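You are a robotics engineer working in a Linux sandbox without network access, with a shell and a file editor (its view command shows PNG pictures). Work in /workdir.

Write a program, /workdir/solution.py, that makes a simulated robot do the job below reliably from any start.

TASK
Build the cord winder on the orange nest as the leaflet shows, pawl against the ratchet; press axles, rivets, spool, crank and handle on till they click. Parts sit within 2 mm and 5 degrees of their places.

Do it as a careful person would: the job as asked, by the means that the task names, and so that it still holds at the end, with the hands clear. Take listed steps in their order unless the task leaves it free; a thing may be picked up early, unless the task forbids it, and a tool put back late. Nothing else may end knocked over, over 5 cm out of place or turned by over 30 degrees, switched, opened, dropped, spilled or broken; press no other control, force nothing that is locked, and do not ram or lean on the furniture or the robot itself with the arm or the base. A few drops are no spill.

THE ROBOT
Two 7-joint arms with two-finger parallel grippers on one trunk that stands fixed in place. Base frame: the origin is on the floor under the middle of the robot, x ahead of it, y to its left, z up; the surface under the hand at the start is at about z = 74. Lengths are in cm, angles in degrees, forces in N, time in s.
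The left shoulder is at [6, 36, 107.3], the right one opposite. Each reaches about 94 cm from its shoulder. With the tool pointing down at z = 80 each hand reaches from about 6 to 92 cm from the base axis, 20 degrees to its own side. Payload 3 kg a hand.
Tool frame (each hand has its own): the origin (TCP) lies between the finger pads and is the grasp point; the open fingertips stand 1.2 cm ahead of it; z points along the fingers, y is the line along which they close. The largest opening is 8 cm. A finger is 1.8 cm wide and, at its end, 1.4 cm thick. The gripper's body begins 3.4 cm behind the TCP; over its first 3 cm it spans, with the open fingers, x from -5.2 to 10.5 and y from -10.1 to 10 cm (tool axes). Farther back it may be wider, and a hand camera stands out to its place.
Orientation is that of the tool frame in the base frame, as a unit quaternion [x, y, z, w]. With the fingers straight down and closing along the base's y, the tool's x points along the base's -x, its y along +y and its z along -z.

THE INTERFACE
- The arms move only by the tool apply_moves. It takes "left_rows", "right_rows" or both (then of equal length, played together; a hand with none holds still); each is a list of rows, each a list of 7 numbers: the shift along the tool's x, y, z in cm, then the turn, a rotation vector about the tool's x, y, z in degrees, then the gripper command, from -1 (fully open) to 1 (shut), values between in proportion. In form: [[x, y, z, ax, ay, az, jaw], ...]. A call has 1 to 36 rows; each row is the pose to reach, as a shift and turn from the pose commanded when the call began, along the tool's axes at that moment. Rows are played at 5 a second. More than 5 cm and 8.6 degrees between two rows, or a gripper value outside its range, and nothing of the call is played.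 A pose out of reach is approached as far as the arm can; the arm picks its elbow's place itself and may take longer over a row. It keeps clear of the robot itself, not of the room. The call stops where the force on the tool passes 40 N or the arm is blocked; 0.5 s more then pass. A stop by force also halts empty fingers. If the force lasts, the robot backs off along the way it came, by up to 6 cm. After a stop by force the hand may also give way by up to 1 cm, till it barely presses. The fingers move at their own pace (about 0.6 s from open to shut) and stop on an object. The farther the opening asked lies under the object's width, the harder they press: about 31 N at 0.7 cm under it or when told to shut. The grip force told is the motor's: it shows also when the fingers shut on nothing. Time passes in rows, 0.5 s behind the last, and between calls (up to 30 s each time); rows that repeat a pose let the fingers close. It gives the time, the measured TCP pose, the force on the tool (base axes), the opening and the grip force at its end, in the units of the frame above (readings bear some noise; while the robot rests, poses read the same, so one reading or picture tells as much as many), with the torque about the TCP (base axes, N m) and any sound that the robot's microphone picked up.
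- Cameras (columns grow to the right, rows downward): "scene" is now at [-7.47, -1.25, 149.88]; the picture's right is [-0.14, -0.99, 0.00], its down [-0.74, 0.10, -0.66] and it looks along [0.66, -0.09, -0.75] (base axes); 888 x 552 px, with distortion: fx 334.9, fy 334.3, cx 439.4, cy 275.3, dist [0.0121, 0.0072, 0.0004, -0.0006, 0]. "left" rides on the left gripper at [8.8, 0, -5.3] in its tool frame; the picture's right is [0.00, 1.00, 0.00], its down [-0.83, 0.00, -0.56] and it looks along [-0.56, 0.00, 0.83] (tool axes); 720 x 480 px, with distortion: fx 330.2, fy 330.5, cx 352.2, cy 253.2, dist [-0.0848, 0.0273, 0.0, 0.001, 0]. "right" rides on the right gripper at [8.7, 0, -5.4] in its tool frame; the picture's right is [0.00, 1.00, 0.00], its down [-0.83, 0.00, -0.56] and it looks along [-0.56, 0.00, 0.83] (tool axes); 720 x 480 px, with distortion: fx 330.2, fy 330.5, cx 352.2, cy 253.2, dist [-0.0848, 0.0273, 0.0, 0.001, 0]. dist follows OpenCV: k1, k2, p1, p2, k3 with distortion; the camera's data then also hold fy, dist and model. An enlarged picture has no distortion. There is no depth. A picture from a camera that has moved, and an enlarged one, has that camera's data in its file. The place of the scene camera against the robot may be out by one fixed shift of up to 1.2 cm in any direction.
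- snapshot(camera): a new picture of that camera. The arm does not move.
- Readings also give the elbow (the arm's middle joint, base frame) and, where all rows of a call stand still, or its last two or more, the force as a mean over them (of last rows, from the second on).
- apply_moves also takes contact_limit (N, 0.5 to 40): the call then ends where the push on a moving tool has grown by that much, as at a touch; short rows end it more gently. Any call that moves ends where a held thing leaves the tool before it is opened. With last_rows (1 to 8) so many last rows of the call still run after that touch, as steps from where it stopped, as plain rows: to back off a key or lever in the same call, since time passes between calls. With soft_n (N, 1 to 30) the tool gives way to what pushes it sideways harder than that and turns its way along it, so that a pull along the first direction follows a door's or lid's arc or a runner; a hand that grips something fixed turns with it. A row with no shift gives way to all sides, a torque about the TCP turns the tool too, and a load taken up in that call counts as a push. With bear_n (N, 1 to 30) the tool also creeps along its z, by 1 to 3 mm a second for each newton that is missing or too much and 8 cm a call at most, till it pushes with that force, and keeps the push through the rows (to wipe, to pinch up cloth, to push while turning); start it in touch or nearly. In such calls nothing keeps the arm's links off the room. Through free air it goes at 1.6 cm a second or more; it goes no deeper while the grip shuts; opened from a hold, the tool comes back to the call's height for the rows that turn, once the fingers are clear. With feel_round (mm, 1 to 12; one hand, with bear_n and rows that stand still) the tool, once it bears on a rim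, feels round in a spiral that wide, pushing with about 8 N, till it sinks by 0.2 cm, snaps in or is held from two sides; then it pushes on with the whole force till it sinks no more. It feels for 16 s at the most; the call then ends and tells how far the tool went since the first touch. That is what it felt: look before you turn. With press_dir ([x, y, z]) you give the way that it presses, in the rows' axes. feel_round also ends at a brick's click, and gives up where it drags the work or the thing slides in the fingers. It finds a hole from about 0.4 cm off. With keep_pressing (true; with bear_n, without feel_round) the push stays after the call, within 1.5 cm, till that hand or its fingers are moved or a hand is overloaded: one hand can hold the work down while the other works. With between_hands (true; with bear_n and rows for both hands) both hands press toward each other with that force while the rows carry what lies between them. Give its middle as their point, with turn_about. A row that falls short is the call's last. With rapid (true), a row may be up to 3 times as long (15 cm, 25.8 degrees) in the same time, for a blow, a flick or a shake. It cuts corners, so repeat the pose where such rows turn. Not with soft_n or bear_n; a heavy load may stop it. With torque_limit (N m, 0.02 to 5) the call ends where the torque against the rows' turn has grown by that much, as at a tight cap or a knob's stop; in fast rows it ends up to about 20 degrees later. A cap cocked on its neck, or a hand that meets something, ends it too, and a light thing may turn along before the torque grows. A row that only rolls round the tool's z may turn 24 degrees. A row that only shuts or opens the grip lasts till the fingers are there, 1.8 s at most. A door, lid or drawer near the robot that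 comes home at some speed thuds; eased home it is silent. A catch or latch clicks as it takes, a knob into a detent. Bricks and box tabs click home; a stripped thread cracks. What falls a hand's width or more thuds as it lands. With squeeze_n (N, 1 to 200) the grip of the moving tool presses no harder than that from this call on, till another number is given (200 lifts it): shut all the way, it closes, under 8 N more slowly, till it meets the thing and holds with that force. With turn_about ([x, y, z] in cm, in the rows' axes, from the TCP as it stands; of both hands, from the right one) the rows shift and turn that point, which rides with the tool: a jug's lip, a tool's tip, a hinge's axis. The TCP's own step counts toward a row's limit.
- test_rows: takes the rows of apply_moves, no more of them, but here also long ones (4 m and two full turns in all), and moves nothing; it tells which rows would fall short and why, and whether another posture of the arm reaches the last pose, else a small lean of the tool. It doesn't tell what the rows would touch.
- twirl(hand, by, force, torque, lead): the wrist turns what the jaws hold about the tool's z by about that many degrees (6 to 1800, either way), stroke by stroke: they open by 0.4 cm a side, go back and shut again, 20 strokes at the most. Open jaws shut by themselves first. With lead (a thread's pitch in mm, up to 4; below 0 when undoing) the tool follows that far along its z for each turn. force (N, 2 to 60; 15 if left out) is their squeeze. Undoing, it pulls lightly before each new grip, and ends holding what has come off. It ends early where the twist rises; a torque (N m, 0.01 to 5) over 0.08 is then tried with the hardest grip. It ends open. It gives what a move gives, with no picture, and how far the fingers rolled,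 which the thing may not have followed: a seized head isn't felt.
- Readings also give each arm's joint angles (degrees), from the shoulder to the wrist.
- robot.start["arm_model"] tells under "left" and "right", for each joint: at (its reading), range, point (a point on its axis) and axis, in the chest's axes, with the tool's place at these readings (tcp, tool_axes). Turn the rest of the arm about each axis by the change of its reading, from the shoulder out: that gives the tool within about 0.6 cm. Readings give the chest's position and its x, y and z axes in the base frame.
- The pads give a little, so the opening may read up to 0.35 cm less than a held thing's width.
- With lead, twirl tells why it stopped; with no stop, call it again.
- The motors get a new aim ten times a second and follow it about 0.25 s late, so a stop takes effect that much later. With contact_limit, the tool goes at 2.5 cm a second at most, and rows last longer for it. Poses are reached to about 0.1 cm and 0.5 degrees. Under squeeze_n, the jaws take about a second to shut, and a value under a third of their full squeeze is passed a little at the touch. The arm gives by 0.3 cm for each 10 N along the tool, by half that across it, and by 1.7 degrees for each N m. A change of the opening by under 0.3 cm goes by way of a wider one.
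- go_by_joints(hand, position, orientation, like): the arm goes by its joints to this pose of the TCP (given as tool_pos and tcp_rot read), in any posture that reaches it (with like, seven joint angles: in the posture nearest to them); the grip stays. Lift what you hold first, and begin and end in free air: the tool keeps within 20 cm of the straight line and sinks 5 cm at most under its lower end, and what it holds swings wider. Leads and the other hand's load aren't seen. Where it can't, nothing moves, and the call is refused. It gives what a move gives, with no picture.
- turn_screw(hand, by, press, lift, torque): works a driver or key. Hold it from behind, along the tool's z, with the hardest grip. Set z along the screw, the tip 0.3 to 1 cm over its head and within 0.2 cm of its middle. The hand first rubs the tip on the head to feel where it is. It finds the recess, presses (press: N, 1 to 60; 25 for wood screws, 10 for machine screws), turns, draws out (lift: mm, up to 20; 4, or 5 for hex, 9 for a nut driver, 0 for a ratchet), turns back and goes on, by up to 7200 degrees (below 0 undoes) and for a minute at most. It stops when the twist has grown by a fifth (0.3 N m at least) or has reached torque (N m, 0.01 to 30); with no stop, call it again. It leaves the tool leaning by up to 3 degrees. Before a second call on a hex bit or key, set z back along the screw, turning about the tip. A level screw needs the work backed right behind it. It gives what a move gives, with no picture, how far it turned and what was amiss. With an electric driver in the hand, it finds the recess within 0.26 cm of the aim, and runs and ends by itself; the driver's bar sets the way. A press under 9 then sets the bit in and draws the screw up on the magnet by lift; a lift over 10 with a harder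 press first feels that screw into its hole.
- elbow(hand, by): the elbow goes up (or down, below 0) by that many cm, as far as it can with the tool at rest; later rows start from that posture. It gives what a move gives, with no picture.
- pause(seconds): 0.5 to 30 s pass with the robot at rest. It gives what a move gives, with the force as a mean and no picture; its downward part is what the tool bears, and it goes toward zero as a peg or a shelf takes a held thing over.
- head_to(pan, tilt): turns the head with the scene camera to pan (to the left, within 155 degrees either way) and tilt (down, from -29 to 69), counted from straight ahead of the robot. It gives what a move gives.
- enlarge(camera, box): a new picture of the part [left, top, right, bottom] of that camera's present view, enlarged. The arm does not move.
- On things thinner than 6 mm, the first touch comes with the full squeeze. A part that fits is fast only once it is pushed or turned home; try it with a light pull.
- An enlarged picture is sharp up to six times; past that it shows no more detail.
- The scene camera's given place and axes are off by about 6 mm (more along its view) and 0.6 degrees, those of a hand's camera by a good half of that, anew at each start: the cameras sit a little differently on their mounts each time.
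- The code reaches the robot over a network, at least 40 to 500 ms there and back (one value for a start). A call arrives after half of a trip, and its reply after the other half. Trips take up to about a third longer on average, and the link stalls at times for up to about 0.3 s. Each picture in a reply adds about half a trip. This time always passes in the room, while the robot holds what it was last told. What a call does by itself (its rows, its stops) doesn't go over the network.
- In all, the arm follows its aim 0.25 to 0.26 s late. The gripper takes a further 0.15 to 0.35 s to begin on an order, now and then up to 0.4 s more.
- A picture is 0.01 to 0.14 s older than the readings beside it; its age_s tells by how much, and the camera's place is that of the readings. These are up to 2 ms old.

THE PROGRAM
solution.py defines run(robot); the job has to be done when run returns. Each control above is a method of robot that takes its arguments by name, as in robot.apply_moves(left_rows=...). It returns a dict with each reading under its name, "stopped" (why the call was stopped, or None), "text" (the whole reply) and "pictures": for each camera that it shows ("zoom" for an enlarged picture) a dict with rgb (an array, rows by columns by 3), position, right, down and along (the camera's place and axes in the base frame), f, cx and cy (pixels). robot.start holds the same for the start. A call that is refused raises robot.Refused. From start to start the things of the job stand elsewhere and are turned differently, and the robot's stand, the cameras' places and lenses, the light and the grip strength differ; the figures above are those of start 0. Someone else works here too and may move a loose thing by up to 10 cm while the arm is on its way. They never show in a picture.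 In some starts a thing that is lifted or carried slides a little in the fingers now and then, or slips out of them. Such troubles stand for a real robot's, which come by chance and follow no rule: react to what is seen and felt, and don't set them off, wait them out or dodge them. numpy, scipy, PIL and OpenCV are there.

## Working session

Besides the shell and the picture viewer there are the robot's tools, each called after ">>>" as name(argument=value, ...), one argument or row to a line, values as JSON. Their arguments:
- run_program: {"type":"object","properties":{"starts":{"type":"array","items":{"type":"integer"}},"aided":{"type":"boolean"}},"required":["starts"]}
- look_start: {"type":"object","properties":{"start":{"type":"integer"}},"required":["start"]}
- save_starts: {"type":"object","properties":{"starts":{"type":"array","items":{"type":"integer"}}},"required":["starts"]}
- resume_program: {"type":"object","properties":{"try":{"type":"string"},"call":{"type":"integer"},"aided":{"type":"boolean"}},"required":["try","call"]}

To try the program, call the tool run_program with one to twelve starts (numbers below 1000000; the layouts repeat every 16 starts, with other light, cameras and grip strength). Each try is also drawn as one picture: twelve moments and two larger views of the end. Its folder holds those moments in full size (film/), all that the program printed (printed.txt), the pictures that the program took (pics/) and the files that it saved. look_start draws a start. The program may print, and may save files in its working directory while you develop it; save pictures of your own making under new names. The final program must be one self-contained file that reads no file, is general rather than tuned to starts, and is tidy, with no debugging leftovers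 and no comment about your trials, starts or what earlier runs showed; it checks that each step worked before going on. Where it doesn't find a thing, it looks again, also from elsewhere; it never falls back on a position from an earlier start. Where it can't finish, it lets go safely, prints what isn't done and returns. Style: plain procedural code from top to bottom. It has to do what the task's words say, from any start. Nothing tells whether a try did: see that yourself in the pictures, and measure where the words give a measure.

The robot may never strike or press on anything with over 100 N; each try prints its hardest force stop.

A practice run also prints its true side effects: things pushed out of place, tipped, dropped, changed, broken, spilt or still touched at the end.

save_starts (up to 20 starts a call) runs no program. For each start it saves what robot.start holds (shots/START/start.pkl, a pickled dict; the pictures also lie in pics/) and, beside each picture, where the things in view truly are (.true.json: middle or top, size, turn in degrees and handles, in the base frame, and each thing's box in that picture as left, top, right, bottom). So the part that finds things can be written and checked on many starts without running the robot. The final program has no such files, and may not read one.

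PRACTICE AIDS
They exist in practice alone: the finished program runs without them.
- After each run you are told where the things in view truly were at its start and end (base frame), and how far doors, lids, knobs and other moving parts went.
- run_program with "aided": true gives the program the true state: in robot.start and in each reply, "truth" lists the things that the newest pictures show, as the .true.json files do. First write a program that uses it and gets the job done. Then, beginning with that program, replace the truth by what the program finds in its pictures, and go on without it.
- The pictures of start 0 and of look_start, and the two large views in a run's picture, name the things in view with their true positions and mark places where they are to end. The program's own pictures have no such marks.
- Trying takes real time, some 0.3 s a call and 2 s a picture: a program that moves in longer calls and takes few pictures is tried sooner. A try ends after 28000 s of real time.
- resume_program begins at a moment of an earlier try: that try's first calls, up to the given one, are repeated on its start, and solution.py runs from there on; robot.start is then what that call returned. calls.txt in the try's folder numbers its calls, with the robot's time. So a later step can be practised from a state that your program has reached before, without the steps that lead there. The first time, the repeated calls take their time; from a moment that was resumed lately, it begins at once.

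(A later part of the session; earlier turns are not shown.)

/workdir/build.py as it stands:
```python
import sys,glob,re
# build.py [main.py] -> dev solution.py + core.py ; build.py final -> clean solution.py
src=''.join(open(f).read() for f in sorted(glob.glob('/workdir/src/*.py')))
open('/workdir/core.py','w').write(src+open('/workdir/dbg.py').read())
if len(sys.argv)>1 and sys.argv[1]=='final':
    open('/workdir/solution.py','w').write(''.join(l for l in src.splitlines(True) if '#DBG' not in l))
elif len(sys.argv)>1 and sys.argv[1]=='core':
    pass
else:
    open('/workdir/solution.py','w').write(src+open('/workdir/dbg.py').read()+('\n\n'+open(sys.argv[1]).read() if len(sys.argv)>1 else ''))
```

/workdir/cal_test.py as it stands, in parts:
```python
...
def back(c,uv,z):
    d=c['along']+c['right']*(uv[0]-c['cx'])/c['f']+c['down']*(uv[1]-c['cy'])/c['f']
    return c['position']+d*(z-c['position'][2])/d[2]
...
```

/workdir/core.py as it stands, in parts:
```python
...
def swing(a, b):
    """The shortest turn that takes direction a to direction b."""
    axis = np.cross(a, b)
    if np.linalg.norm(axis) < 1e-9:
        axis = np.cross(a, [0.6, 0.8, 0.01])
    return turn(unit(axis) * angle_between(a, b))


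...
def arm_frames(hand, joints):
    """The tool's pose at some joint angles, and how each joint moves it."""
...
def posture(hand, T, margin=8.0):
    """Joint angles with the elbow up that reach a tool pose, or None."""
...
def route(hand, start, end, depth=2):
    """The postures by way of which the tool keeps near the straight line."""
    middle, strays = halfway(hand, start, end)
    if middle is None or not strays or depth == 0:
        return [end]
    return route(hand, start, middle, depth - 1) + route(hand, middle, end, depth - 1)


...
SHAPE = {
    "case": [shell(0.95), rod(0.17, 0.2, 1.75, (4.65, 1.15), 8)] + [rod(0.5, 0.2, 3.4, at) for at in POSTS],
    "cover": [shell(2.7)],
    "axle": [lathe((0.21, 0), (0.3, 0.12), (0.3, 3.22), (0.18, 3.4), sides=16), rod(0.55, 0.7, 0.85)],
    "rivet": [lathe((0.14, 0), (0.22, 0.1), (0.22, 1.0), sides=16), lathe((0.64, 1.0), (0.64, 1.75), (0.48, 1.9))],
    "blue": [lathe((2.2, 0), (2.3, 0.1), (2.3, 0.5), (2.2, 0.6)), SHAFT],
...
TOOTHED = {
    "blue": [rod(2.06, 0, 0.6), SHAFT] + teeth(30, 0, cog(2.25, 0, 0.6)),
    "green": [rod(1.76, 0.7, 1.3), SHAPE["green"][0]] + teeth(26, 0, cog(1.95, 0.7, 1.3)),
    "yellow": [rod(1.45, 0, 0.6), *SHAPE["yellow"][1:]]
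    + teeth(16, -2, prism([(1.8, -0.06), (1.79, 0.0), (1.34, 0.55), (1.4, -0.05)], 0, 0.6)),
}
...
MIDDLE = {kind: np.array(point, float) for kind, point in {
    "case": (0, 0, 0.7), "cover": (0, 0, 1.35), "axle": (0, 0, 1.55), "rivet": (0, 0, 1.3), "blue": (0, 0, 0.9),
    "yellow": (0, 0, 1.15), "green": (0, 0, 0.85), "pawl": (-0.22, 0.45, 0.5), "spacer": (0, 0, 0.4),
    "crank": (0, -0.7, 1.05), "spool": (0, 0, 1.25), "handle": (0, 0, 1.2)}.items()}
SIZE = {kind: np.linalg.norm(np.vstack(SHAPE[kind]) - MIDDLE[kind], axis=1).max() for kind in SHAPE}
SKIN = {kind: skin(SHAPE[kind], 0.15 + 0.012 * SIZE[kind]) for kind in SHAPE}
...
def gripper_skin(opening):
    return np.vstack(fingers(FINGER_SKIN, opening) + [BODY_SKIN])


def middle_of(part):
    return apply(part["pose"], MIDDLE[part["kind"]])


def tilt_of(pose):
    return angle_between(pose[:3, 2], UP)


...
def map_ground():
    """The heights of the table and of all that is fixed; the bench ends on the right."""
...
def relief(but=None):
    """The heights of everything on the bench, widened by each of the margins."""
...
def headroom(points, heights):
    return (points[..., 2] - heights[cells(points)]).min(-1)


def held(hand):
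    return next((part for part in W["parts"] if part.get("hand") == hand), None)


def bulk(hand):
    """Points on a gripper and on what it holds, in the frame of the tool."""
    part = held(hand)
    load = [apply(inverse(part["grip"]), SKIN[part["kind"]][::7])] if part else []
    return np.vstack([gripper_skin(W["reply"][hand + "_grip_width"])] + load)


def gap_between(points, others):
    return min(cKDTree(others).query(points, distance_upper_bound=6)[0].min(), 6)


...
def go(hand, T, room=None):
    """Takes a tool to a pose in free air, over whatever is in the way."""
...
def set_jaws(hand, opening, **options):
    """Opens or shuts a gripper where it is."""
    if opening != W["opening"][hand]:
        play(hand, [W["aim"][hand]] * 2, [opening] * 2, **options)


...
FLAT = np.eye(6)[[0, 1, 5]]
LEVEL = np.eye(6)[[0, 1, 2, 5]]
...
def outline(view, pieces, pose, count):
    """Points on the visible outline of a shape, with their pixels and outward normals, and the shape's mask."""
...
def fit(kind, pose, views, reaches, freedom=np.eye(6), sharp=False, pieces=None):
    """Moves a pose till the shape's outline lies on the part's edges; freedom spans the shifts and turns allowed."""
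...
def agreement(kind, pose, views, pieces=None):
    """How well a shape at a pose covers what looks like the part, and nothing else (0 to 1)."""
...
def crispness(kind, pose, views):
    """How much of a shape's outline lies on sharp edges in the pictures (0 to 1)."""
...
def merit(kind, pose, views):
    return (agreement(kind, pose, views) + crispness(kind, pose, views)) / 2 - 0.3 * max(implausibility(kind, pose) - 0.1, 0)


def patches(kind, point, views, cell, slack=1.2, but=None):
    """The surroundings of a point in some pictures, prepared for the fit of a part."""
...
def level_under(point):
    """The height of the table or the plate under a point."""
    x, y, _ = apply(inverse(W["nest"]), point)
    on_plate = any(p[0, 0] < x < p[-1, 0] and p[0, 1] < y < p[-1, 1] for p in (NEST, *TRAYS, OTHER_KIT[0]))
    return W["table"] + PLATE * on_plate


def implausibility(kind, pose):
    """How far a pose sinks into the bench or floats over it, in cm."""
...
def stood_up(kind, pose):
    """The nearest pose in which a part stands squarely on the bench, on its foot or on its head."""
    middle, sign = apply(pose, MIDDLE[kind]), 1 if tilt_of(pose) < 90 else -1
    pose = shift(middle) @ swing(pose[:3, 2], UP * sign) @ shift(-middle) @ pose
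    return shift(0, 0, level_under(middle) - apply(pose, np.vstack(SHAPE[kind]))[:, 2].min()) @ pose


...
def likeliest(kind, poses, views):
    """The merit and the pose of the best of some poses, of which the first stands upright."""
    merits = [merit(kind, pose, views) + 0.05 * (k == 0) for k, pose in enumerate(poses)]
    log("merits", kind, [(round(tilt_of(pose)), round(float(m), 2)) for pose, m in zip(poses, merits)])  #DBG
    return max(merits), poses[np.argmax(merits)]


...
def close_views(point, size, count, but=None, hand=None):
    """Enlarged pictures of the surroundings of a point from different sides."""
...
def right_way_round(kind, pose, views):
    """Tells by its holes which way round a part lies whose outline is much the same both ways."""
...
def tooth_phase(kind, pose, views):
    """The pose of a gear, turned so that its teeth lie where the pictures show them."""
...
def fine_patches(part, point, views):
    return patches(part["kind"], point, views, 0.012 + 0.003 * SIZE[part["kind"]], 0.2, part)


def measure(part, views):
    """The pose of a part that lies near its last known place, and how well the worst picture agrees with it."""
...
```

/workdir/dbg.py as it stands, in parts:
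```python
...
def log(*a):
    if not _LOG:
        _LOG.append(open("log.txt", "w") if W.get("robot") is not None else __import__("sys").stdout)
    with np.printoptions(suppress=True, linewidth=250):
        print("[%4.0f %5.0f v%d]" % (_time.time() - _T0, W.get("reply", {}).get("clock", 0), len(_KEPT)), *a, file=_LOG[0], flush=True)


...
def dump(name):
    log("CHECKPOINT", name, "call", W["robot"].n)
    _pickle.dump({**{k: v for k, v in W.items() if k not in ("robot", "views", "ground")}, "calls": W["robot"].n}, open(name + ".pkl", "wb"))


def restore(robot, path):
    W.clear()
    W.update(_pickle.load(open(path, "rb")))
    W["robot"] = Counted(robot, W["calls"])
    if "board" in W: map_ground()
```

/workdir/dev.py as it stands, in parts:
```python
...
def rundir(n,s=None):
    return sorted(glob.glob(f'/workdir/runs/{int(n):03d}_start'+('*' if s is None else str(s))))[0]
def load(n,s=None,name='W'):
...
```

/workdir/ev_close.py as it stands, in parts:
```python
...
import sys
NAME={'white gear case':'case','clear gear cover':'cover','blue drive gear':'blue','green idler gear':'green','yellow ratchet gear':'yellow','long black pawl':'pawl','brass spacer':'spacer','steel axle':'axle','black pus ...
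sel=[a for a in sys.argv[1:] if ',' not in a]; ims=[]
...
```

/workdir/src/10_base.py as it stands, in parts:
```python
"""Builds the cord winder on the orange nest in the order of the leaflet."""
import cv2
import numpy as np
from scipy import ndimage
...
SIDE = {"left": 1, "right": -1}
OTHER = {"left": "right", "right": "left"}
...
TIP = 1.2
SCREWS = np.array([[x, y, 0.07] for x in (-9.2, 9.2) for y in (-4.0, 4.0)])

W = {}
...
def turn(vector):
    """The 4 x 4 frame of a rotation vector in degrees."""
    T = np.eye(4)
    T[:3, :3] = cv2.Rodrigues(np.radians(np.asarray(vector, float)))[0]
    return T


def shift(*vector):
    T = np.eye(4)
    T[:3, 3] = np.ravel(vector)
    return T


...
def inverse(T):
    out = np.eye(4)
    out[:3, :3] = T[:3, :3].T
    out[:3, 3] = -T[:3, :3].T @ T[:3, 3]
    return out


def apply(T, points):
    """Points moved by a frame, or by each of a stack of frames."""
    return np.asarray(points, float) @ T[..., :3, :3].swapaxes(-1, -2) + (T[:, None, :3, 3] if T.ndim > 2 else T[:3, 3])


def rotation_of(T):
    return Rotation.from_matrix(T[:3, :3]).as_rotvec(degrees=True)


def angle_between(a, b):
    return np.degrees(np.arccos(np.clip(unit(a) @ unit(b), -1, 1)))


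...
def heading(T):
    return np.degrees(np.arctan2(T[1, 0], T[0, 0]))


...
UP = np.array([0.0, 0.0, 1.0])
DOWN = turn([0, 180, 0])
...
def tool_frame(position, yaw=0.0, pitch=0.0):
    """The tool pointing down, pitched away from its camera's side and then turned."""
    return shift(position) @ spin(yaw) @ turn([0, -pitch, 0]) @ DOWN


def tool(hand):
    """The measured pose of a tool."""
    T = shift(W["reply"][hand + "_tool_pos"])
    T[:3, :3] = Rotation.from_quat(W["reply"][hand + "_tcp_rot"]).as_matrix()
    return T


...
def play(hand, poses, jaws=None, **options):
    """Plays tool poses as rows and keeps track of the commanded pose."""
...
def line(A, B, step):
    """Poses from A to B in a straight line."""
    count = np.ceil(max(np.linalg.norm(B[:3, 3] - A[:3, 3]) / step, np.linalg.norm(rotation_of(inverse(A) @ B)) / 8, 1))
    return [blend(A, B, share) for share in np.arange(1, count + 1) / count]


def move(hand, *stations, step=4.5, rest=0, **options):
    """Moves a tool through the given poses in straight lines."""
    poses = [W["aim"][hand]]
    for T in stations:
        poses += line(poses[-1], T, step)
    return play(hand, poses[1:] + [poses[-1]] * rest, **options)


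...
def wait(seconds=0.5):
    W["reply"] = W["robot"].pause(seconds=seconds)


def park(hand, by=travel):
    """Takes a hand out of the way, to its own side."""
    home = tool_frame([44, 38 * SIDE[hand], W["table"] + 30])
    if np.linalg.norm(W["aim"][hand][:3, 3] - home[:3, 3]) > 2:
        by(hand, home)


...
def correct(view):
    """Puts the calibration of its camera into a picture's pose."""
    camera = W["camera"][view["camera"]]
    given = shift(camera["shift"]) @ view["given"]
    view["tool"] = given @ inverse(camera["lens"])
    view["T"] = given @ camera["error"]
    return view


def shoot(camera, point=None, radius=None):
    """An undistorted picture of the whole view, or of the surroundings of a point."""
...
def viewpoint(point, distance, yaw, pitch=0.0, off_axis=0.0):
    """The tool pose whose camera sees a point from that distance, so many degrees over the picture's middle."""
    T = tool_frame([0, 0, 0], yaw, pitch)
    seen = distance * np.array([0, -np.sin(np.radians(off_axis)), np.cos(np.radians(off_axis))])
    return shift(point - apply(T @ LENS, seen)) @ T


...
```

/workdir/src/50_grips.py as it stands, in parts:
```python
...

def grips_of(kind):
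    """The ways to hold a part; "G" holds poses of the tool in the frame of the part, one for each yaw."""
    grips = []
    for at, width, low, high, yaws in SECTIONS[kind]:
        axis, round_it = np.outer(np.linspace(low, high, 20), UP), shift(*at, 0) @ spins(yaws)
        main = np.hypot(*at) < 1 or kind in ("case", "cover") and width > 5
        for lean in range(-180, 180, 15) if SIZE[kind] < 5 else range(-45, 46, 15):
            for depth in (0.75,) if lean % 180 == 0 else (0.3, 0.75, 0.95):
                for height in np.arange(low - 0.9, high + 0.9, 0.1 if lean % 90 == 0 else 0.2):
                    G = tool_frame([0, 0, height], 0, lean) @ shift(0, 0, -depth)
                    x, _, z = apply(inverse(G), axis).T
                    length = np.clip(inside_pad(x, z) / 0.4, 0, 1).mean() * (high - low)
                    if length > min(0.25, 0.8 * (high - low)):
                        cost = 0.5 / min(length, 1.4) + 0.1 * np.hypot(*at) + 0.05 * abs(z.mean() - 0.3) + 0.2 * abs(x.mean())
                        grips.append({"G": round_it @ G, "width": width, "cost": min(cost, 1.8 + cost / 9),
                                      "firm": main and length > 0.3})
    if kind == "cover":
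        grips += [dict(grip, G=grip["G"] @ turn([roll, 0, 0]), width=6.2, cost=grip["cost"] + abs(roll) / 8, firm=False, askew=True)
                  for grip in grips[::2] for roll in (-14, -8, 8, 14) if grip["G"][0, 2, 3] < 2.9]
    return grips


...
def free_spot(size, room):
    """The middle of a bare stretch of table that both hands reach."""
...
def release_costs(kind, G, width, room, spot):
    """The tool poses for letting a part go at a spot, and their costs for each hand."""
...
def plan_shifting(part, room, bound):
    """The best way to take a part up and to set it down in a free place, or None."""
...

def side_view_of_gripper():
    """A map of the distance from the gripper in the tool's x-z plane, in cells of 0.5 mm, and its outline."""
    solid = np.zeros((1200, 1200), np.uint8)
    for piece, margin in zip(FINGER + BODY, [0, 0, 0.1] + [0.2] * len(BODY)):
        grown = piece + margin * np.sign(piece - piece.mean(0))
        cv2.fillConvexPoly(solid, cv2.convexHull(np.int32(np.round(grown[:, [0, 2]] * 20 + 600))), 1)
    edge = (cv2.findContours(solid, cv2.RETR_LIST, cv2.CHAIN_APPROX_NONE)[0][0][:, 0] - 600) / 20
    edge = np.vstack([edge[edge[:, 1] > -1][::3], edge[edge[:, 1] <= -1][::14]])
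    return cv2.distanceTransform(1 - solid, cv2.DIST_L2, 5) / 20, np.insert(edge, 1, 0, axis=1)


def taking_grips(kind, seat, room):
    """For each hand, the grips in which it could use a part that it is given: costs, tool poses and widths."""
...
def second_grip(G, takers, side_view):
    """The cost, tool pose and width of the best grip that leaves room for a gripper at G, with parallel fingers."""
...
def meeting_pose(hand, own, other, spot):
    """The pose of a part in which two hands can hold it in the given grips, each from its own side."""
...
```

View /workdir/start0/pics/000_scene.png

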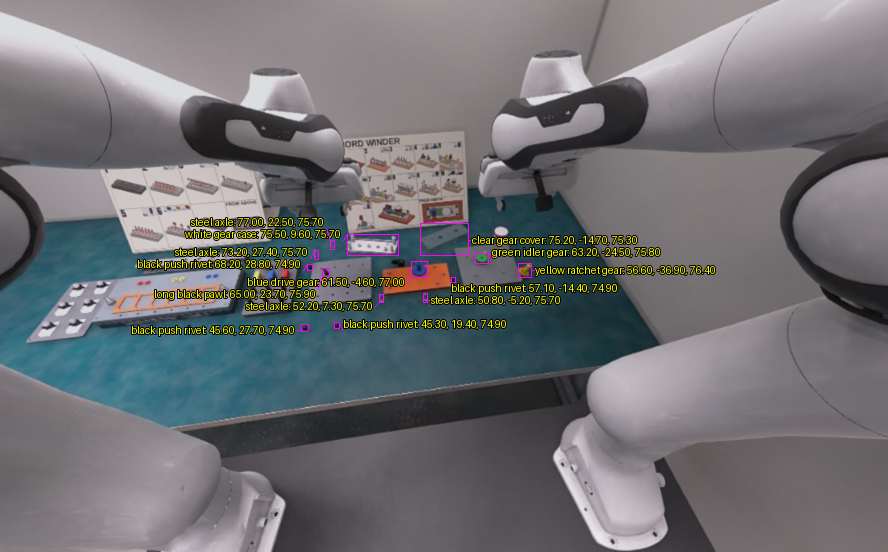

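```bash
cd /workdir && python3 - <<'E'
import re
def sub(f,a,b,n=1):
    s=open(f).read(); assert a in s,(f,a); open(f,'w').write(s.replace(a,b) if n==0 else s.replace(a,b,n))
sub('src/10_base.py','''    given = shift(camera["shift"]) @ view["given"]
    view["tool"] = given @ inverse(camera["lens"])
    view["T"] = given @ camera["error"]
''','''    view["T"] = shift(camera["shift"]) @ view["given"] @ camera["error"]
''')
sub('src/10_base.py','[[x, y, 0.07] for','[[x, y, 0.1] for')
sub('src/10_base.py','import cv2\n','from functools import cache\n\nimport cv2\n')
sub('src/50_grips.py','def grips_of(kind):','@cache\ndef grips_of(kind):')
sub('src/50_grips.py','def side_view_of_gripper():','@cache\ndef side_view_of_gripper():')
E
cat > src/60_handling.py <<'E'


# ---------------------------------------------------------------- handling parts

def force(hand):
    return np.array(W["reply"][hand + "_force"])


def width_of(hand):
    return W["reply"][hand + "_grip_width"]


def nudge(hand, T, **options):
    """Moves a tool by as much as it is away from a pose, which makes up for its lag."""
    return play(hand, [T @ inverse(tool(hand)) @ W["aim"][hand]], **options)


def creep(hand, T, step=0.5, limit=4.0, within=0.03):
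    """Takes a tool exactly to a pose in short steps; False where it meets something on the way."""
    free, stations = force(hand), line(tool(hand), T, step)
    for count, station in enumerate(stations + [T] * 8):
        if count >= len(stations) and np.linalg.norm(tool(hand)[:3, 3] - T[:3, 3]) < within:
            break
        if nudge(hand, station, contact_limit=limit)["stopped"] or np.linalg.norm(force(hand) - free) > limit:
            return False
    return True


def let_go(hand, opening):
    """Opens a gripper and draws it back."""
    part = held(hand)
    if part:
        part["pose"] = tool(hand) @ inverse(part["grip"])
        del part["hand"]
    set_jaws(hand, min(opening, 8))
    creep(hand, tool(hand) @ shift(0, 0, -3.5), 0.7, 12, 1)


def holds(hand, width):
    return width - 0.4 < width_of(hand) < width + 0.2


def still_there(part, hand):
    """Whether a picture from where the hand is shows a part at its known place."""
    views = fine_patches(part, middle_of(part), [shoot(hand, middle_of(part), SIZE[part["kind"]] + 1)])
    log("still there", part["kind"], round(agreement(part["kind"], part["pose"], views), 2), round(crispness(part["kind"], part["pose"], views), 2))  #DBG
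    return merit(part["kind"], part["pose"], views) > 0.25


def pick(part, plan):
    """Takes a part up as planned, and tells whether it came."""
    hand, T = plan["hand"], part["pose"] @ plan["G"]
    log("PICK", part["kind"], hand, "cost", round(plan["cost"], 2), "w", plan["width"], "lean", round(angle_between(T[:3, 2], -UP)), "tip", np.round(apply(plan["G"], [0, 0, TIP]), 2))  #DBG
    park(OTHER[hand], go)
    go(hand, T @ shift(0, 0, -3.5))
    set_jaws(hand, plan["opening"])
    if not still_there(part, hand):
        return False
    if creep(hand, T, within=0.05):
        set_jaws(hand, 0)
        if holds(hand, plan["width"]):
            part.update(hand=hand, grip=inverse(part["pose"]) @ tool(hand), width=plan["width"])
            move(hand, shift(0, 0, 4) @ W["aim"][hand], step=0.7)
            return True
    let_go(hand, plan["opening"])
    return False


def show(part):
    """Pictures of a held part over the bare table, from both hands."""
    hand, room, size = part["hand"], relief(), SIZE[part["kind"]]
    T = tool_frame([0, 0, 0], -115 * SIDE[hand])
    pose = T @ inverse(part["grip"])
    lowest = min(apply(pose, SKIN[part["kind"]])[:, 2].min(), -TIP)
    T = shift(free_spot(size + 3, room) - apply(pose, MIDDLE[part["kind"]]) * [1, 1, 0] + (4 - lowest) * UP) @ T
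    while headroom(apply(T, bulk(hand)), room[1.5]) < 1.5:
        T[2, 3] += 0.5
    park(OTHER[hand], go)
    go(hand, T, room)
    point = apply(T @ inverse(part["grip"]), MIDDLE[part["kind"]])
    for distance in range(20, 40, 2):
        viewer = viewpoint(point, distance, 115 * SIDE[hand], -26)
        if gap_between(apply(viewer, gripper_skin(8)), apply(T, bulk(hand))) > 3.5:
            break
    go(OTHER[hand], viewer, room)
    set_jaws(OTHER[hand], 8.0)
    wait()
    return [shoot(camera, point, size + 1.5) for camera in (hand, OTHER[hand])]


def pose_in_hand(part, views):
    """The pose of a held part in some pictures, and how well they agree with it."""
    kind, T = part["kind"], views[0]["hands"][0][0]
    pose = T @ inverse(part["grip"])
    rough = patches(kind, apply(pose, MIDDLE[kind]), views, 0.03 + 0.004 * SIZE[kind], but=part)
    poses = [T @ shift(0, 0, 0.6) @ turn([0, angle, 0]) @ shift(0, 0, slide - 0.6) @ inverse(part["grip"])
             for angle in (0, -15, 15, -35, 35, -60, 60) for slide in (0, 0.5)]
    poses = [pose] + sorted(poses, key=lambda pose: -agreement(kind, pose, rough))[:3]
    poses = [fit(kind, fit(kind, pose, rough, (0.5, 0.3)), rough, (0.3, 0.2), sharp=True) for pose in poses]
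    pose = max(poses, key=lambda pose: agreement(kind, pose, rough))
    fine = fine_patches(part, apply(pose, MIDDLE[kind]), views)
    pose = fit(kind, pose, fine, (0.15, 0.1, 0.07, 0.05), sharp=True)
    if kind in TOOTHED:
        pose = tooth_phase(kind, pose, fine)
    part["fine"] = fine  #DBG
    return pose, (agreement(kind, pose, fine) + crispness(kind, pose, fine)) / 2


def examine(part):
    """Measures how a part lies in the fingers, and tells whether it is still there."""
    hand = part["hand"]
    views = show(part)
    pose, score = pose_in_hand(part, views)
    log_hand(part, pose, score, views)  #DBG
    park(OTHER[hand], go)
    if width_of(hand) < 0.15:
        del part["hand"]
        part["pose"] = None
        return False
    if score > 0.35:
        part["grip"] = inverse(pose) @ tool(hand)
    return True


def set_down(part):
    """Stands a held part on a free stretch of the table."""
    hand, room = part["hand"], relief()
    poses, costs = release_costs(part["kind"], part["grip"], part["width"], room, free_spot(SIZE[part["kind"]], room))
    T = poses[costs[hand].argmin()]
    log("SET DOWN", part["kind"], round(costs[hand].min(), 2), np.round(T[:3, 3], 1))  #DBG
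    go(hand, shift(0, 0, 1.5) @ T, room)
    if creep(hand, shift(0, 0, 0.25) @ T, within=0.1):
        creep(hand, shift(0, 0, -0.05) @ T, 0.06, 1.5, 0.1)
    let_go(hand, part["width"] + 1)


def hand_over(part, seat):
    """Passes a part to the other hand, in a grip that suits its seat."""
    hand, taker, room = part["hand"], OTHER[part["hand"]], relief()
    cost, G, width = second_grip(part["grip"], taking_grips(part["kind"], seat, room)[taker], side_view_of_gripper())
    log("HANDOVER", part["kind"], round(cost, 2), width)  #DBG
    if cost == np.inf:
        return False
    pose = meeting_pose(hand, part["grip"], G, free_spot(2, room))
    go(hand, pose @ part["grip"], room)
    wait()
    T = tool(hand) @ inverse(part["grip"]) @ G
    go(taker, T @ shift(0, 0, -7), room)
    set_jaws(taker, width + 1.6)
    if holds(hand, part["width"]) and creep(taker, T):
        set_jaws(taker, 0)
        if holds(taker, width):
            set_jaws(hand, part["width"] + 1.6)
            part.update(hand=taker, grip=inverse(tool(hand) @ inverse(part["grip"])) @ tool(taker), width=width)
    leaver = OTHER[part["hand"]]
    set_jaws(leaver, max(width, part["width"]) + 1.6)
    creep(leaver, tool(leaver) @ shift(0, 0, -7), 0.7, 12, 1)
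    park(leaver, go)
    return True
E
cat >> dbg.py <<'E'


_NAME = {'white gear case': 'case', 'clear gear cover': 'cover', 'blue drive gear': 'blue', 'green idler gear': 'green', 'yellow ratchet gear': 'yellow', 'long black pawl': 'pawl', 'brass spacer': 'spacer', 'steel axle': 'axle', 'black push rivet': 'rivet'}


def versus_truth(kind, pose):
    t = getattr(W.get("robot"), "truth", None)
    if not t: return ""
    P = np.vstack(SHAPE[kind]); c = apply(pose, (P.min(0) + P.max(0)) / 2)
    ths = [x for x in (t["things"] if isinstance(t, dict) else t) if _NAME.get(x["name"]) == kind]
    if not ths: return ""
    th = min(ths, key=lambda x: np.linalg.norm(c - x["centre"]))
    return f"TRUTH d {np.round(c - th['centre'], 2)} tilt {tilt_of(pose):.1f}/{th['tilt']} yaw {heading(pose):.1f}/{th['yaw']}"


def overlay(v, kind, pose, pieces=None, size=240):
    k = size / v['rgb'].shape[1]
    im = cv2.resize(np.ascontiguousarray((255 * (v['rgb'] / 255.) ** 0.75).astype(np.uint8)), None, fx=k, fy=k, interpolation=cv2.INTER_CUBIC)
    lk = cv2.resize(np.dstack([np.uint8(127 + 127 * v['like'])] * 3), None, fx=k, fy=k, interpolation=cv2.INTER_NEAREST)
    if pose is not None:
        _, px, _, _ = outline(v, pieces or SHAPE[kind], pose, 300)
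        for p in (px + 0.5) * k - 0.5:
            for a in (im, lk): cv2.circle(a, (int(p[0] * 16), int(p[1] * 16)), 8, (255, 0, 255), -1, shift=4)
    return im, lk


def record(tag, part, pose, n):
    """Saves the state and an overlay of a measurement."""
    fine = part.pop("fine", None)
    name = f"o{len(_KEPT):03d}_{tag}_{part['kind']}"
    _pickle.dump(({k: v for k, v in W.items() if k not in ("robot", "ground")}, [p is part for p in W["parts"]].index(True), len(_KEPT) - n, len(_KEPT), pose), open(name + ".pkl", "wb"))
    if fine:
        o = [overlay(v, part["kind"], pose, TOOTHED.get(part["kind"]), 300) for v in fine]
        cv2.imwrite(name + ".jpg", np.hstack([x[0] for x in o] + [x[1] for x in o])[..., ::-1])


def log_hand(part, pose, score, views):
    T = views[0]["hands"][0][0]; old = T @ inverse(part["grip"]); m = MIDDLE[part["kind"]]
    log("IN HAND", part["kind"], "score", round(score, 2), "moved(tool)", np.round(T[:3, :3].T @ (apply(pose, m) - apply(old, m)), 3), np.round(T[:3, :3].T @ rotation_of(pose @ inverse(old)), 1), versus_truth(part["kind"], pose))
    record("hand", part, pose, len(views))
E
cat > m.py <<'E'
def locate(part):
    views = close_views(middle_of(part), SIZE[part["kind"]], 3, part)
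    pose, score = measure(part, views)
    log("LOCATE", part["kind"], round(score, 2), versus_truth(part["kind"], pose)); record("near", part, pose, 3)
    part["pose"] = pose

def run(robot):
    restore(robot, "/workdir/runs/018_start16/surveyed.pkl")
    W["nest"][2, 3] -= 0.03; W["table"] -= 0.03; map_ground()
    for p in W["parts"]:
        if np.all(abs(apply(inverse(W['nest']), middle_of(p))[:2]) < [10, 4.8]) or p["kind"] == "case":
            locate(p)
            plan = plan_shifting(p, relief(p), 6)
            if pick(p, plan) and examine(p):
                set_down(p)
    for h in SIDE: park(h, go)
    dump("cleared")
E
python3 build.py m.py; grep CHECKPOINT runs/018_start16/log.txt
```

```text
[ 131   170 v35] CHECKPOINT surveyed call 109
[ 305   500 v92] CHECKPOINT W call 285
```

>>> resume_program(
  try="018_start16",
  call=109,
  aided=true,
)

```text
start 16: the program crashed; ended at 210 s after 24 calls; force stops 0; side effects: winder case is still touched; picture: runs/019_start16/film.png
truly, at the start (base frame, cm): white gear case middle [75.5, 9.5, 75.7], turned -104.0 degrees; clear gear cover middle [75.2, -14.7, 75.3], turned 114.0 degrees; blue drive gear middle [61.5, -4.7, 77.0], turned -58.0 degrees; green idler gear middle [63.2, -24.6, 75.8], turned 115.0 degrees; yellow ratchet gear middle [56.6, -37.0, 76.4], turned -129.0 degrees; long black pawl middle [65.1, 23.7, 75.9], turned -92.0 degrees; brass spacer middle [49.9, 11.7, 74.4], turned -148.0 degrees; brass spacer middle [57.9, 4.8, 75.6], turned -85.0 degrees; steel axle middle [52.2, 7.2, 75.7], turned -171.0 degrees; steel axle middle [77.0, 22.5, 75.7], turned 107.0 degrees; steel axle middle [73.2, 27.4, 75.7], turned -6.0 degrees; steel axle middle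 [50.8, -5.3, 75.7], turned -164.0 degrees; black push rivet middle [68.2, 28.8, 74.9], turned 39.0 degrees; black push rivet middle [45.3, 19.4, 74.9], turned -146.0 degrees; black push rivet middle [57.1, -14.5, 74.9], turned 73.0 degrees; black push rivet middle [45.6, 27.7, 74.9], turned 61.0 degrees
truly, at the end (base frame, cm): white gear case middle [75.5, 9.6, 79.7], turned -104.0 degrees; clear gear cover middle [75.2, -14.7, 75.3], turned 114.0 degrees; blue drive gear middle [61.5, -4.7, 77.0], turned -58.0 degrees; green idler gear middle [63.2, -24.6, 75.8], turned 115.0 degrees; yellow ratchet gear middle [56.6, -37.0, 76.4], turned -129.0 degrees; long black pawl middle [65.1, 23.7, 75.9], turned -92.0 degrees; brass spacer middle [49.9, 11.7, 74.4], turned -148.0 degrees; brass spacer middle [57.9, 4.8, 75.6], turned -85.0 degrees; steel axle middle [52.2, 7.2, 75.7], turned -171.0 degrees; steel axle middle [77.0, 22.5, 75.7], turned 107.0 degrees; steel axle middle [73.2, 27.4, 75.7], turned -6.0 degrees; steel axle middle [50.8, -5.3, 75.7], turned -164.0 degrees; black push rivet middle [68.2, 28.8, 74.9], turned 39.0 degrees; black push rivet middle [45.3, 19.4, 74.9], turned -146.0 degrees; black push rivet middle [57.1, -14.5, 74.9], turned 73.0 degrees; black push rivet middle [45.6, 27.7, 74.9], turned 61.0 degrees
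Traceback (most recent call last):
  File "solution.py", line 1768, in run
    if pick(p, plan) and examine(p):
                         ~~~~~~~^^^
  File "solution.py", line 1616, in examine
    views = show(part)
  File "solution.py", line 1583, in show
    go(hand, T, room)
    ~~^^^^^^^^^^^^^^^
  File "solution.py", line 810, in go
    raise Trouble("the hand finds no free way")
<run_path>.Trouble: the hand finds no free way
```

```bash
cd /workdir && cat runs/019_start16/log.txt | cut -c1-220; ls runs/019_start16 runs/019_start16/pics
```

```text
[  59   171 v0] travel right [ 44.01 -38.   104.02] miss [0.01 0.   0.05] [ -3 -27   0 151   0  56  -2] w 7.97  
[  61   175 v0] travel left [56.22 23.03 96.11] miss [-0.07  0.09 -0.01] [ 11   3   3 131   0  44  21] w 7.98  
[  62   177 v0] travel left [68.57  7.96 88.21] miss [-0.04  0.11 -0.02] [23 36  0 94  0 49 39] w 7.98  
[  64   182 v1] travel left [71.9  15.81 88.23] miss [0.01 0.03 0.  ] [ 16  36   0  93   0  49 -42] w 7.98  
[  67   187 v2] travel left [77.86 10.28 90.14] miss [-0.04 -0.06 -0.01] [  21   44   -1   80   -8   45 -138] w 7.98  
[  69   189 v3] merits case [(0, 1.02)]
[  69   189 v3] merits case [(0, 1.01)]
[  69   189 v3] ends case [np.float64(0.631), np.float64(0.05)]
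[  69   189 v3] LOCATE case 0.96 TRUTH d [0.01 0.11 0.08] tilt 0.0/0 yaw -104.1/-104.0
[  71   189 v3] PICK case left cost 1.2 w 1.0 lean 0 tip [-6.95 -1.9   1.35]
[  73   196 v3] travel left [75.34 16.79 80.11] miss [-0.01 -0.03 -0.02] [ 15  50   0  83   0  46 -28] w 7.98  
[  74   198 v3] play left 2 {} [75.33 16.79 80.11] miss [-0.02 -0.03 -0.02] F [-0.1, -0.2, 0.6] w 2.38  
[  75   198 v4] still there case 0.92 0.96
[  76   199 v4] play left 1 {'contact_limit': 4.0} [75.36 16.8  79.61] miss [ 0.   -0.02 -0.02] F [0.0, 0.3, 0.3] w 2.38  
[  76   200 v4] play left 1 {'contact_limit': 4.0} [75.28 16.78 79.18] miss [-0.05 -0.04  0.05] F [0.1, 0.3, 0.0] w 2.38  
[  77   202 v4] play left 1 {'contact_limit': 4.0} [75.36 16.83 78.57] miss [-0.03 -0.01 -0.  ] F [-1.0, 0.6, 0.7] w 2.38  
[  78   203 v4] play left 1 {'contact_limit': 4.0} [75.36 16.82 78.17] miss [-0.01  0.01  0.05] F [-1.1, -0.2, 0.8] w 2.38  
[  78   204 v4] play left 1 {'contact_limit': 4.0} [75.38 16.8  77.55] miss [ 0.02 -0.   -0.02] F [0.0, -0.3, 0.3] w 2.38  
[  79   205 v4] play left 1 {'contact_limit': 4.0} [75.38 16.82 77.11] miss [ 0.05  0.01 -0.04] F [-0.2, 0.7, -0.1] w 2.38  
[  79   206 v4] play left 1 {'contact_limit': 4.0} [75.27 16.76 76.64] miss [-0.03 -0.05 -0.02] F [0.3, 0.1, -0.2] w 2.38  
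[  79   207 v4] play left 1 {'contact_limit': 4.0} [75.36 16.85 76.64] miss [-0.02 -0.01 -0.01] F [-0.5, 1.2, -0.1] w 2.38  
[  81   208 v4] play left 2 {} [75.35 16.85 76.63] miss [-0.03 -0.01 -0.02] F [0.5, 0.0, -0.6] w 0.98  
[  82   210 v4] play left 6 {} [75.35 16.86 80.61] miss [-0.03 -0.   -0.04] F [-0.1, -0.3, 0.0] w 0.98  
runs/019_start16:
calls.txt
film
film.png
log.txt
o003_near_case.jpg
o003_near_case.pkl
pics
printed.txt
solution.py
views.pkl

runs/019_start16/pics:
132_zoom.json
132_zoom.png
138_zoom.json
138_zoom.png
142_zoom.json
142_zoom.png
145_zoom.json
145_zoom.png
149_zoom.json
149_zoom.png
```

```bash
cd /workdir && cat >> dev.py <<'E'
def state(n,name):
    """Loads a recorded measurement: returns part, views, pose."""
    d=rundir(n); f=sorted(glob.glob(f'{d}/{name}*.pkl'))[0]
    V=load(n); w,i,a,b,pose=pickle.load(open(f,'rb')); W.clear(); W.update(w); map_ground()
    return W['parts'][i],V[a:b],pose
E
cat > t2.py <<'E'
from dev import *
p,V,pose=state(19,'o003')
p['pose']=pose
for fr,nm in ((FLAT,'flat'),(LEVEL,'level'),(np.eye(6),'six')):
    fine=patches('case',middle_of(p),V,0.02,0.2,p)
    q=fit('case',stood_up('case',pose),fine,(0.15,0.1,0.07,0.05),fr,True); print(nm,q[:3,3],heading(q),tilt_of(q))
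q=fit('case',stood_up('case',pose),fine,(0.15,0.1,0.07,0.05),FLAT,True)
ims=[overlay(v,'case',q,None,900)[0][200:700] for v in fine]
show(ims[:2],1,900)
E
timeout 100 python3 t2.py
```

```text
flat [75.521  9.576 73.974] -104.10513202848011 0.0
level [75.506  9.614 74.076] -104.03151264474317 0.0
six [75.504  9.611 74.076] -104.0857308412309 0.8093466591711111
```

View /workdir/pics/a.png

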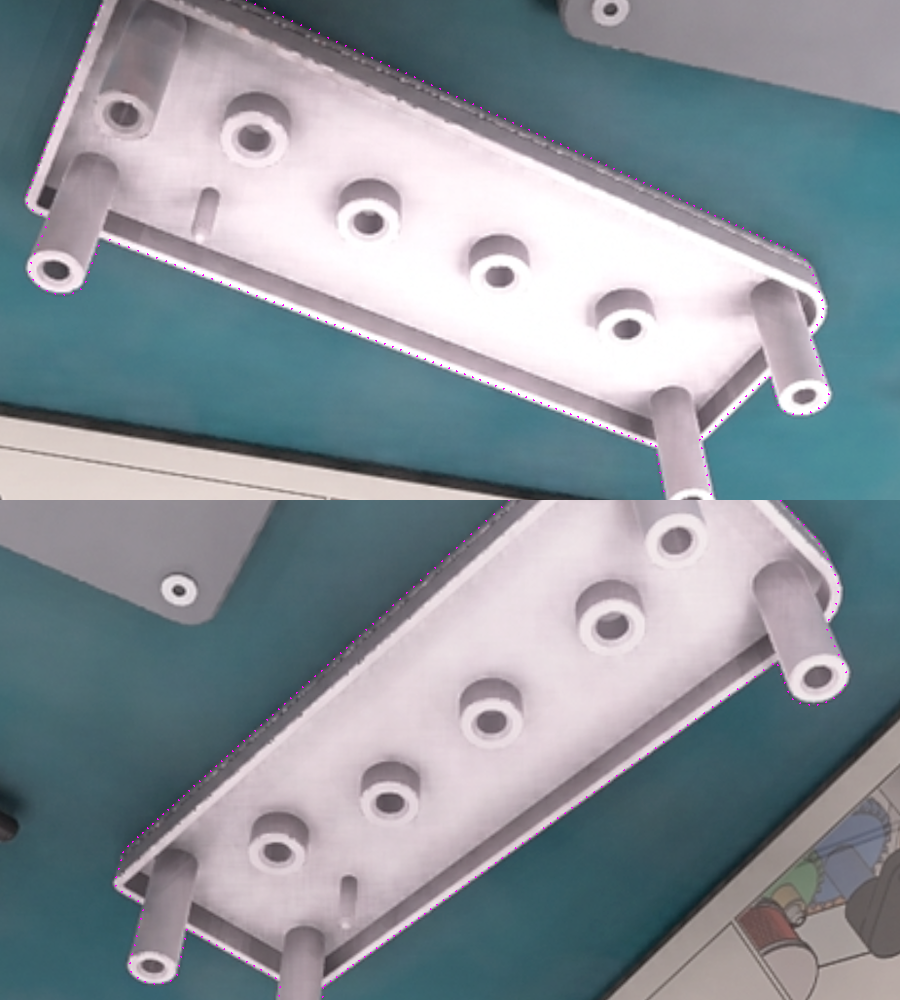

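```bash
cd /workdir && cat > t2.py <<'E'
from dev import *
p,V,pose=state(19,'o003')
p['pose']=pose
plan=plan_shifting(p,relief(p),6); hand='left'
T0=pose@plan['G']; p.update(hand=hand,grip=plan['G']); W['reply']['left_grip_width']=1.0
here=shift(0,0,4)@T0; room=relief()
T=tool_frame([0,0,0],-115); ps=T@inverse(p['grip'])
T=shift(free_spot(SIZE['case']+3,room)-apply(ps,MIDDLE['case'])*[1,1,0]+(4+2.55)*UP)@T
print(free_spot(SIZE['case']+3,room),T, here)
for rise in (0,4,9,16,22):
    h=min(here[2,3],T[2,3])+rise
    A,B=(shift(0,0,max(h-e[2,3],0))@e for e in (here,T))
    a,b=posture(hand,A,3),posture(hand,B,3); print(rise,a,b)
    if a is None or b is None: continue
    st=[a]+route(hand,a,b); way=np.vstack([np.linspace(a,b,5) for a,b in zip(st,st[1:])])
    print([ (round(headroom(apply(arm_frames(hand,j)[0],bulk(hand)),room[1.5]),1)) for j in way])
E
timeout 100 python3 t2.py
```

```text
[ 44.6   -46.2    73.974] [[  0.423   0.906  -0.     51.358]
 [  0.906  -0.423  -0.    -43.701]
 [ -0.      0.     -1.     80.524]
 [  0.      0.      0.      1.   ]] [[-0.719  0.695  0.    75.352]
 [ 0.695  0.719 -0.    16.816]
 [-0.     0.    -1.    80.627]
 [ 0.     0.     0.     1.   ]]
0 [ 15.459  49.74   -0.003  83.196  -0.009  47.068 -28.591] None
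4 [ 15.458  45.751  -0.003  84.036  -0.009  50.216 -28.591] None
9 [ 15.458  41.279  -0.002  83.929  -0.008  54.794 -28.592] None
16 [ 15.458  36.352  -0.002  81.515  -0.008  62.135 -28.592] None
22 [ 15.458  33.557  -0.002  77.163  -0.008  69.281 -28.593] None
```

```bash
cd /workdir && cat > sub.py <<'E'
def sub(f,a,b,n=1):
    f=f if '.' in f else [x for x in __import__('glob').glob('/workdir/src/*.py') if x.split('/')[-1].startswith(f)][0]
    s=open(f).read(); assert a in s,(f,a); assert n!=1 or s.count(a)==1,('ambiguous',f,a); open(f,'w').write(s.replace(a,b))
E
python3 - <<'E'
from sub import sub
sub('50','''    worth = np.minimum(space - size, 4.5) - 0.08 * np.hypot(x - nest[0] + 13, y - nest[1] / 2) - 9 * (x - size < nest[0] - 26)
''','''    away = np.hypot(x - nest[0] + 14, y - nest[1] / 2)
    worth = np.minimum(space - size, 4) - 0.06 * away - np.maximum(away - 14, 0) - 9 * (x - size < nest[0] - 30)
''')
sub('60','free_spot(size + 3, room)','free_spot(4, room)')
sub('35','''def stood_up(kind, pose):
    """The nearest pose in which a part stands squarely on the bench, on its foot or on its head."""
    middle, sign = apply(pose, MIDDLE[kind]), 1 if tilt_of(pose) < 90 else -1
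    pose = shift(middle) @ swing(pose[:3, 2], UP * sign) @ shift(-middle) @ pose
    return shift(0, 0, level_under(middle) - apply(pose, np.vstack(SHAPE[kind]))[:, 2].min()) @ pose
''','''def settled(kind, pose):
    """The nearest pose in which a part rests on a level surface, on a face that lies under its middle."""
    middle, corners = apply(pose, MIDDLE[kind]), np.vstack(SHAPE[kind])
    faces = ConvexHull(apply(pose, corners) - middle).equations
    face = faces[np.argmin(faces[:, 3] / np.minimum(faces[:, 2], -1e-6))]
    pose = shift(middle) @ swing(face[:3], -UP) @ shift(-middle) @ pose
    return shift(0, 0, level_under(middle) - apply(pose, corners)[:, 2].min()) @ pose
''')
sub('35','standing = [stood_up(kind, pose) for','standing = [settled(kind, pose) for')
sub('37','''    poses += [stood_up(kind, pose) for pose in poses if tilt_of(pose) > 165][:1]
    poses = [fit(kind, pose, fine, (0.15, 0.1, 0.07, 0.05), LEVEL if abs(pose[2, 2]) > 0.999999 else np.eye(6), True)
             for pose in poses]
    pose = right_way_round(kind, likeliest(kind, poses, fine)[1], fine)
''','''    poses = [fit(kind, pose, fine, FINE, np.eye(6) if k else LEVEL, True) for k, pose in enumerate(poses)]
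    pose = likeliest(kind, poses, fine)[1]
    resting = fit(kind, settled(kind, pose), fine, FINE, FLAT, True)
    if abs(apply(resting, SKIN[kind]) - apply(pose, SKIN[kind]))[:, 2].max() < 0.25 and implausibility(kind, resting) < 0.1:
        pose = resting
    pose = right_way_round(kind, pose, fine)
''')
sub('35','LEVEL = np.eye(6)[[0, 1, 2, 5]]\n','LEVEL = np.eye(6)[[0, 1, 2, 5]]\nFINE = (0.15, 0.1, 0.07, 0.05)\n')
sub('60','(0.15, 0.1, 0.07, 0.05)','FINE')
E
python3 build.py m.py; timeout 500 python3 ev_close.py 16,20 16,24 18,16 18,19
```

```text
20 blue s0.75 t16/15 e0.10 dy1.9 [(0, 0.71), (16, 0.81), (16, 0.82), (118, 0.54), (16, 0.81), (16, 0.81)]; rivet s0.01 t0/180 e0.93 [(0, 0.36), (108, 0.29), (107, 0.29), (106, 0.28), (86, 0.2), (176, 0.25)]
24 green s0.63 t0/0 e0.18 dy-0.8 [(0, 0.78), (1, 0.73), (179, 0.62), (5, 0.68), (7, 0.67), (1, 0.73)]; cover s0.85 t0/0 e0.15 dy-0.1 [(0, 0.91)] [np.float64(0.239), np.float64(0.016)]; crank s0.55 t0 [(0, 0.85), (80, 0.5), (8, 0.57), (6, 0.56), (17, 0.65), (33, 0.38)]
16 crank s0.80 t90 [(0, 0.66), (90, 0.9), (90, 0.9), (18, 0.65), (16, 0.67), (90, 0.9)]
19 crank s0.59 t0 [(0, 0.94), (2, 0.89), (2, 0.89), (9, 0.74), (9, 0.4), (2, 0.89)]; pawl s0.54 t0/0 e0.10 dy1.2 [(0, 0.71), (3, 0.66), (3, 0.66), (84, 0.54), (87, 0.53), (3, 0.66)]
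```

>>> resume_program(
  try="018_start16",
  call=109,
  aided=true,
)

```text
start 16: the program crashed; ended at 228 s after 40 calls; force stops 0; side effects: winder case is still touched; picture: runs/020_start16/film.png
truly, at the start (base frame, cm): white gear case middle [75.5, 9.5, 75.7], turned -104.0 degrees; clear gear cover middle [75.2, -14.7, 75.3], turned 114.0 degrees; blue drive gear middle [61.5, -4.7, 77.0], turned -58.0 degrees; green idler gear middle [63.2, -24.6, 75.8], turned 115.0 degrees; yellow ratchet gear middle [56.6, -37.0, 76.4], turned -129.0 degrees; long black pawl middle [65.1, 23.7, 75.9], turned -92.0 degrees; brass spacer middle [49.9, 11.7, 74.4], turned -148.0 degrees; brass spacer middle [57.9, 4.8, 75.6], turned -85.0 degrees; steel axle middle [52.2, 7.2, 75.7], turned -171.0 degrees; steel axle middle [77.0, 22.5, 75.7], turned 107.0 degrees; steel axle middle [73.2, 27.4, 75.7], turned -6.0 degrees; steel axle middle [50.8, -5.3, 75.7], turned -164.0 degrees; black push rivet middle [68.2, 28.8, 74.9], turned 39.0 degrees; black push rivet middle [45.3, 19.4, 74.9], turned -146.0 degrees; black push rivet middle [57.1, -14.5, 74.9], turned 73.0 degrees; black push rivet middle [45.6, 27.7, 74.9], turned 61.0 degrees
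truly, at the end (base frame, cm): white gear case middle [43.4, -1.2, 80.2], turned -175.0 degrees; clear gear cover middle [75.2, -14.7, 75.3], turned 114.0 degrees; blue drive gear middle [61.5, -4.7, 77.0], turned -58.0 degrees; green idler gear middle [63.2, -24.6, 75.8], turned 115.0 degrees; yellow ratchet gear middle [56.6, -37.0, 76.4], turned -129.0 degrees; long black pawl middle [65.1, 23.7, 75.9], turned -92.0 degrees; brass spacer middle [49.9, 11.7, 74.4], turned -148.0 degrees; brass spacer middle [57.9, 4.8, 75.6], turned -85.0 degrees; steel axle middle [52.2, 7.2, 75.7], turned -171.0 degrees; steel axle middle [77.0, 22.5, 75.7], turned 107.0 degrees; steel axle middle [73.2, 27.4, 75.7], turned -6.0 degrees; steel axle middle [50.8, -5.3, 75.7], turned -164.0 degrees; black push rivet middle [68.2, 28.8, 74.9], turned 39.0 degrees; black push rivet middle [45.3, 19.4, 74.9], turned -146.0 degrees; black push rivet middle [57.1, -14.5, 74.9], turned 73.0 degrees; black push rivet middle [45.6, 27.7, 74.9], turned 61.0 degrees
^^^^^^^^^^^^^^^^^^^^^^^^^^^^^^^^^^^^^^^^^^^^^^
  File "solution.py", line 1702, in call
    r = getattr(s.robot, k)(**kw)
    return self._answer()
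           ~~~~~~~~~~~~^^
Refused: it found no way there; nothing moved

During handling of the above exception, another exception occurred:

Traceback (most recent call last):
  File "solution.py", line 223, in take_posture
    W["reply"] = W["robot"].go_by_joints(hand=hand, position=T[:3, 3].tolist(), like=joints.tolist(),
                 ~~~~~~~~~~~~~~~~~~~~~~~^^^^^^^^^^^^^^^^^^^^^^^^^^^^^^^^^^^^^^^^^^^^^^^^^^^^^^^^^^^^^
  File "solution.py", line 1702, in call
    r = getattr(s.robot, k)(**kw)
Refused: it found no way there; nothing moved

The above exception was the direct cause of the following exception:

Traceback (most recent call last):
  File "solution.py", line 1774, in run
    if pick(p, plan) and examine(p):
                         ~~~~~~~^^^
  File "solution.py", line 1622, in examine
    views = show(part)
  File "solution.py", line 1595, in show
    go(OTHER[hand], viewer, room)
    ~~^^^^^^^^^^^^^^^^^^^^^^^^^^^
  File "solution.py", line 806, in go
    travel(hand, B)
    ~~~~~~^^^^^^^^^
  File "solution.py", line 245, in travel
    take_posture(hand, end, T)
    ~~~~~~~~~~~~^^^^^^^^^^^^^^
  File "solution.py", line 231, in take_posture
    return take_posture(hand, joints, T, depth - 1)
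  File "solution.py", line 231, in take_posture
    return take_posture(hand, joints, T, depth - 1)
  File "solution.py", line 231, in take_posture
    return take_posture(hand, joints, T, depth - 1)
  File "solution.py", line 229, in take_posture
    raise Trouble("the arm finds no way to a pose") from refusal
<run_path>.Trouble: the arm finds no way to a pose
```

```bash
cd /workdir && tail -12 runs/020_start16/log.txt | cut -c1-220; ls runs/020_start16/film
```

```text
[  27   214 v4] play left 6 {} [75.36 16.76 80.55] miss [-0.01 -0.02 -0.03] F [-0.1, -1.4, -0.3] w 0.96  
[  28   216 v4] play left 1 {} [75.35 16.79 84.57] miss [-0.02  0.01 -0.01] F [-0.2, -0.4, 0.2] w 0.96  
[  30   218 v4] travel left [50.1   1.3  84.61] miss [-0.04 -0.04  0.03] [ 36  22   1 125  -1  32 -75] w 0.96  
[  31   219 v4] travel left [50.13  1.29 81.  ] miss [-0.01 -0.05 -0.05] [ 36  27   1 124  -1  28 -75] w 0.96  
[  32   221 v4] play right 2 {} [ 43.96 -37.95 110.01] miss [-0.04  0.05  0.04] F [0.4, -0.3, 0.0] w 7.97  
[  32   221 v4] REFUSED right [ -4. -31.   1. 145.   0.  66.  -3.] [ 52.  -1.  -0. 115. -24.  79. -56.] [ 43.4  -1.2 110. ] 3 it found no way there; nothing moved
[  34   223 v4] travel right [ 43.69 -19.53 110.  ] miss [0.03 0.03 0.02] [ 26 -21   1 135 -10  72 -26] w 7.97  
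[  34   223 v4] REFUSED right [ 27. -21.   2. 136. -11.  73. -26.] [ 52.  -1.  -0. 115. -24.  79. -56.] [ 43.4  -1.2 110. ] 2 it found no way there; nothing moved
[  36   226 v4] travel right [ 43.49 -10.44 109.98] miss [-0.02 -0.11 -0.02] [ 40 -11   0 126 -17  75 -39] w 7.97  
[  36   226 v4] REFUSED right [ 40. -12.   1. 127. -17.  76. -40.] [ 52.  -1.  -0. 115. -24.  79. -56.] [ 43.4  -1.2 110. ] 1 it found no way there; nothing moved
[  37   227 v4] travel right [ 43.39  -5.88 109.97] miss [-0.02 -0.08  0.01] [ 42  -6   3 121 -20  76 -48] w 7.97  
[  37   227 v4] REFUSED right [ 43.  -7.   4. 122. -20.  77. -48.] [ 52.  -1.  -0. 115. -24.  79. -56.] [ 43.4  -1.2 110. ] 0 it found no way there; nothing moved
00_165s.png
01_174s.png
02_174s.png
03_186s.png
04_186s.png
05_197s.png
06_197s.png
07_208s.png
08_208s.png
09_219s.png
10_219s.png
11_228s.png
```

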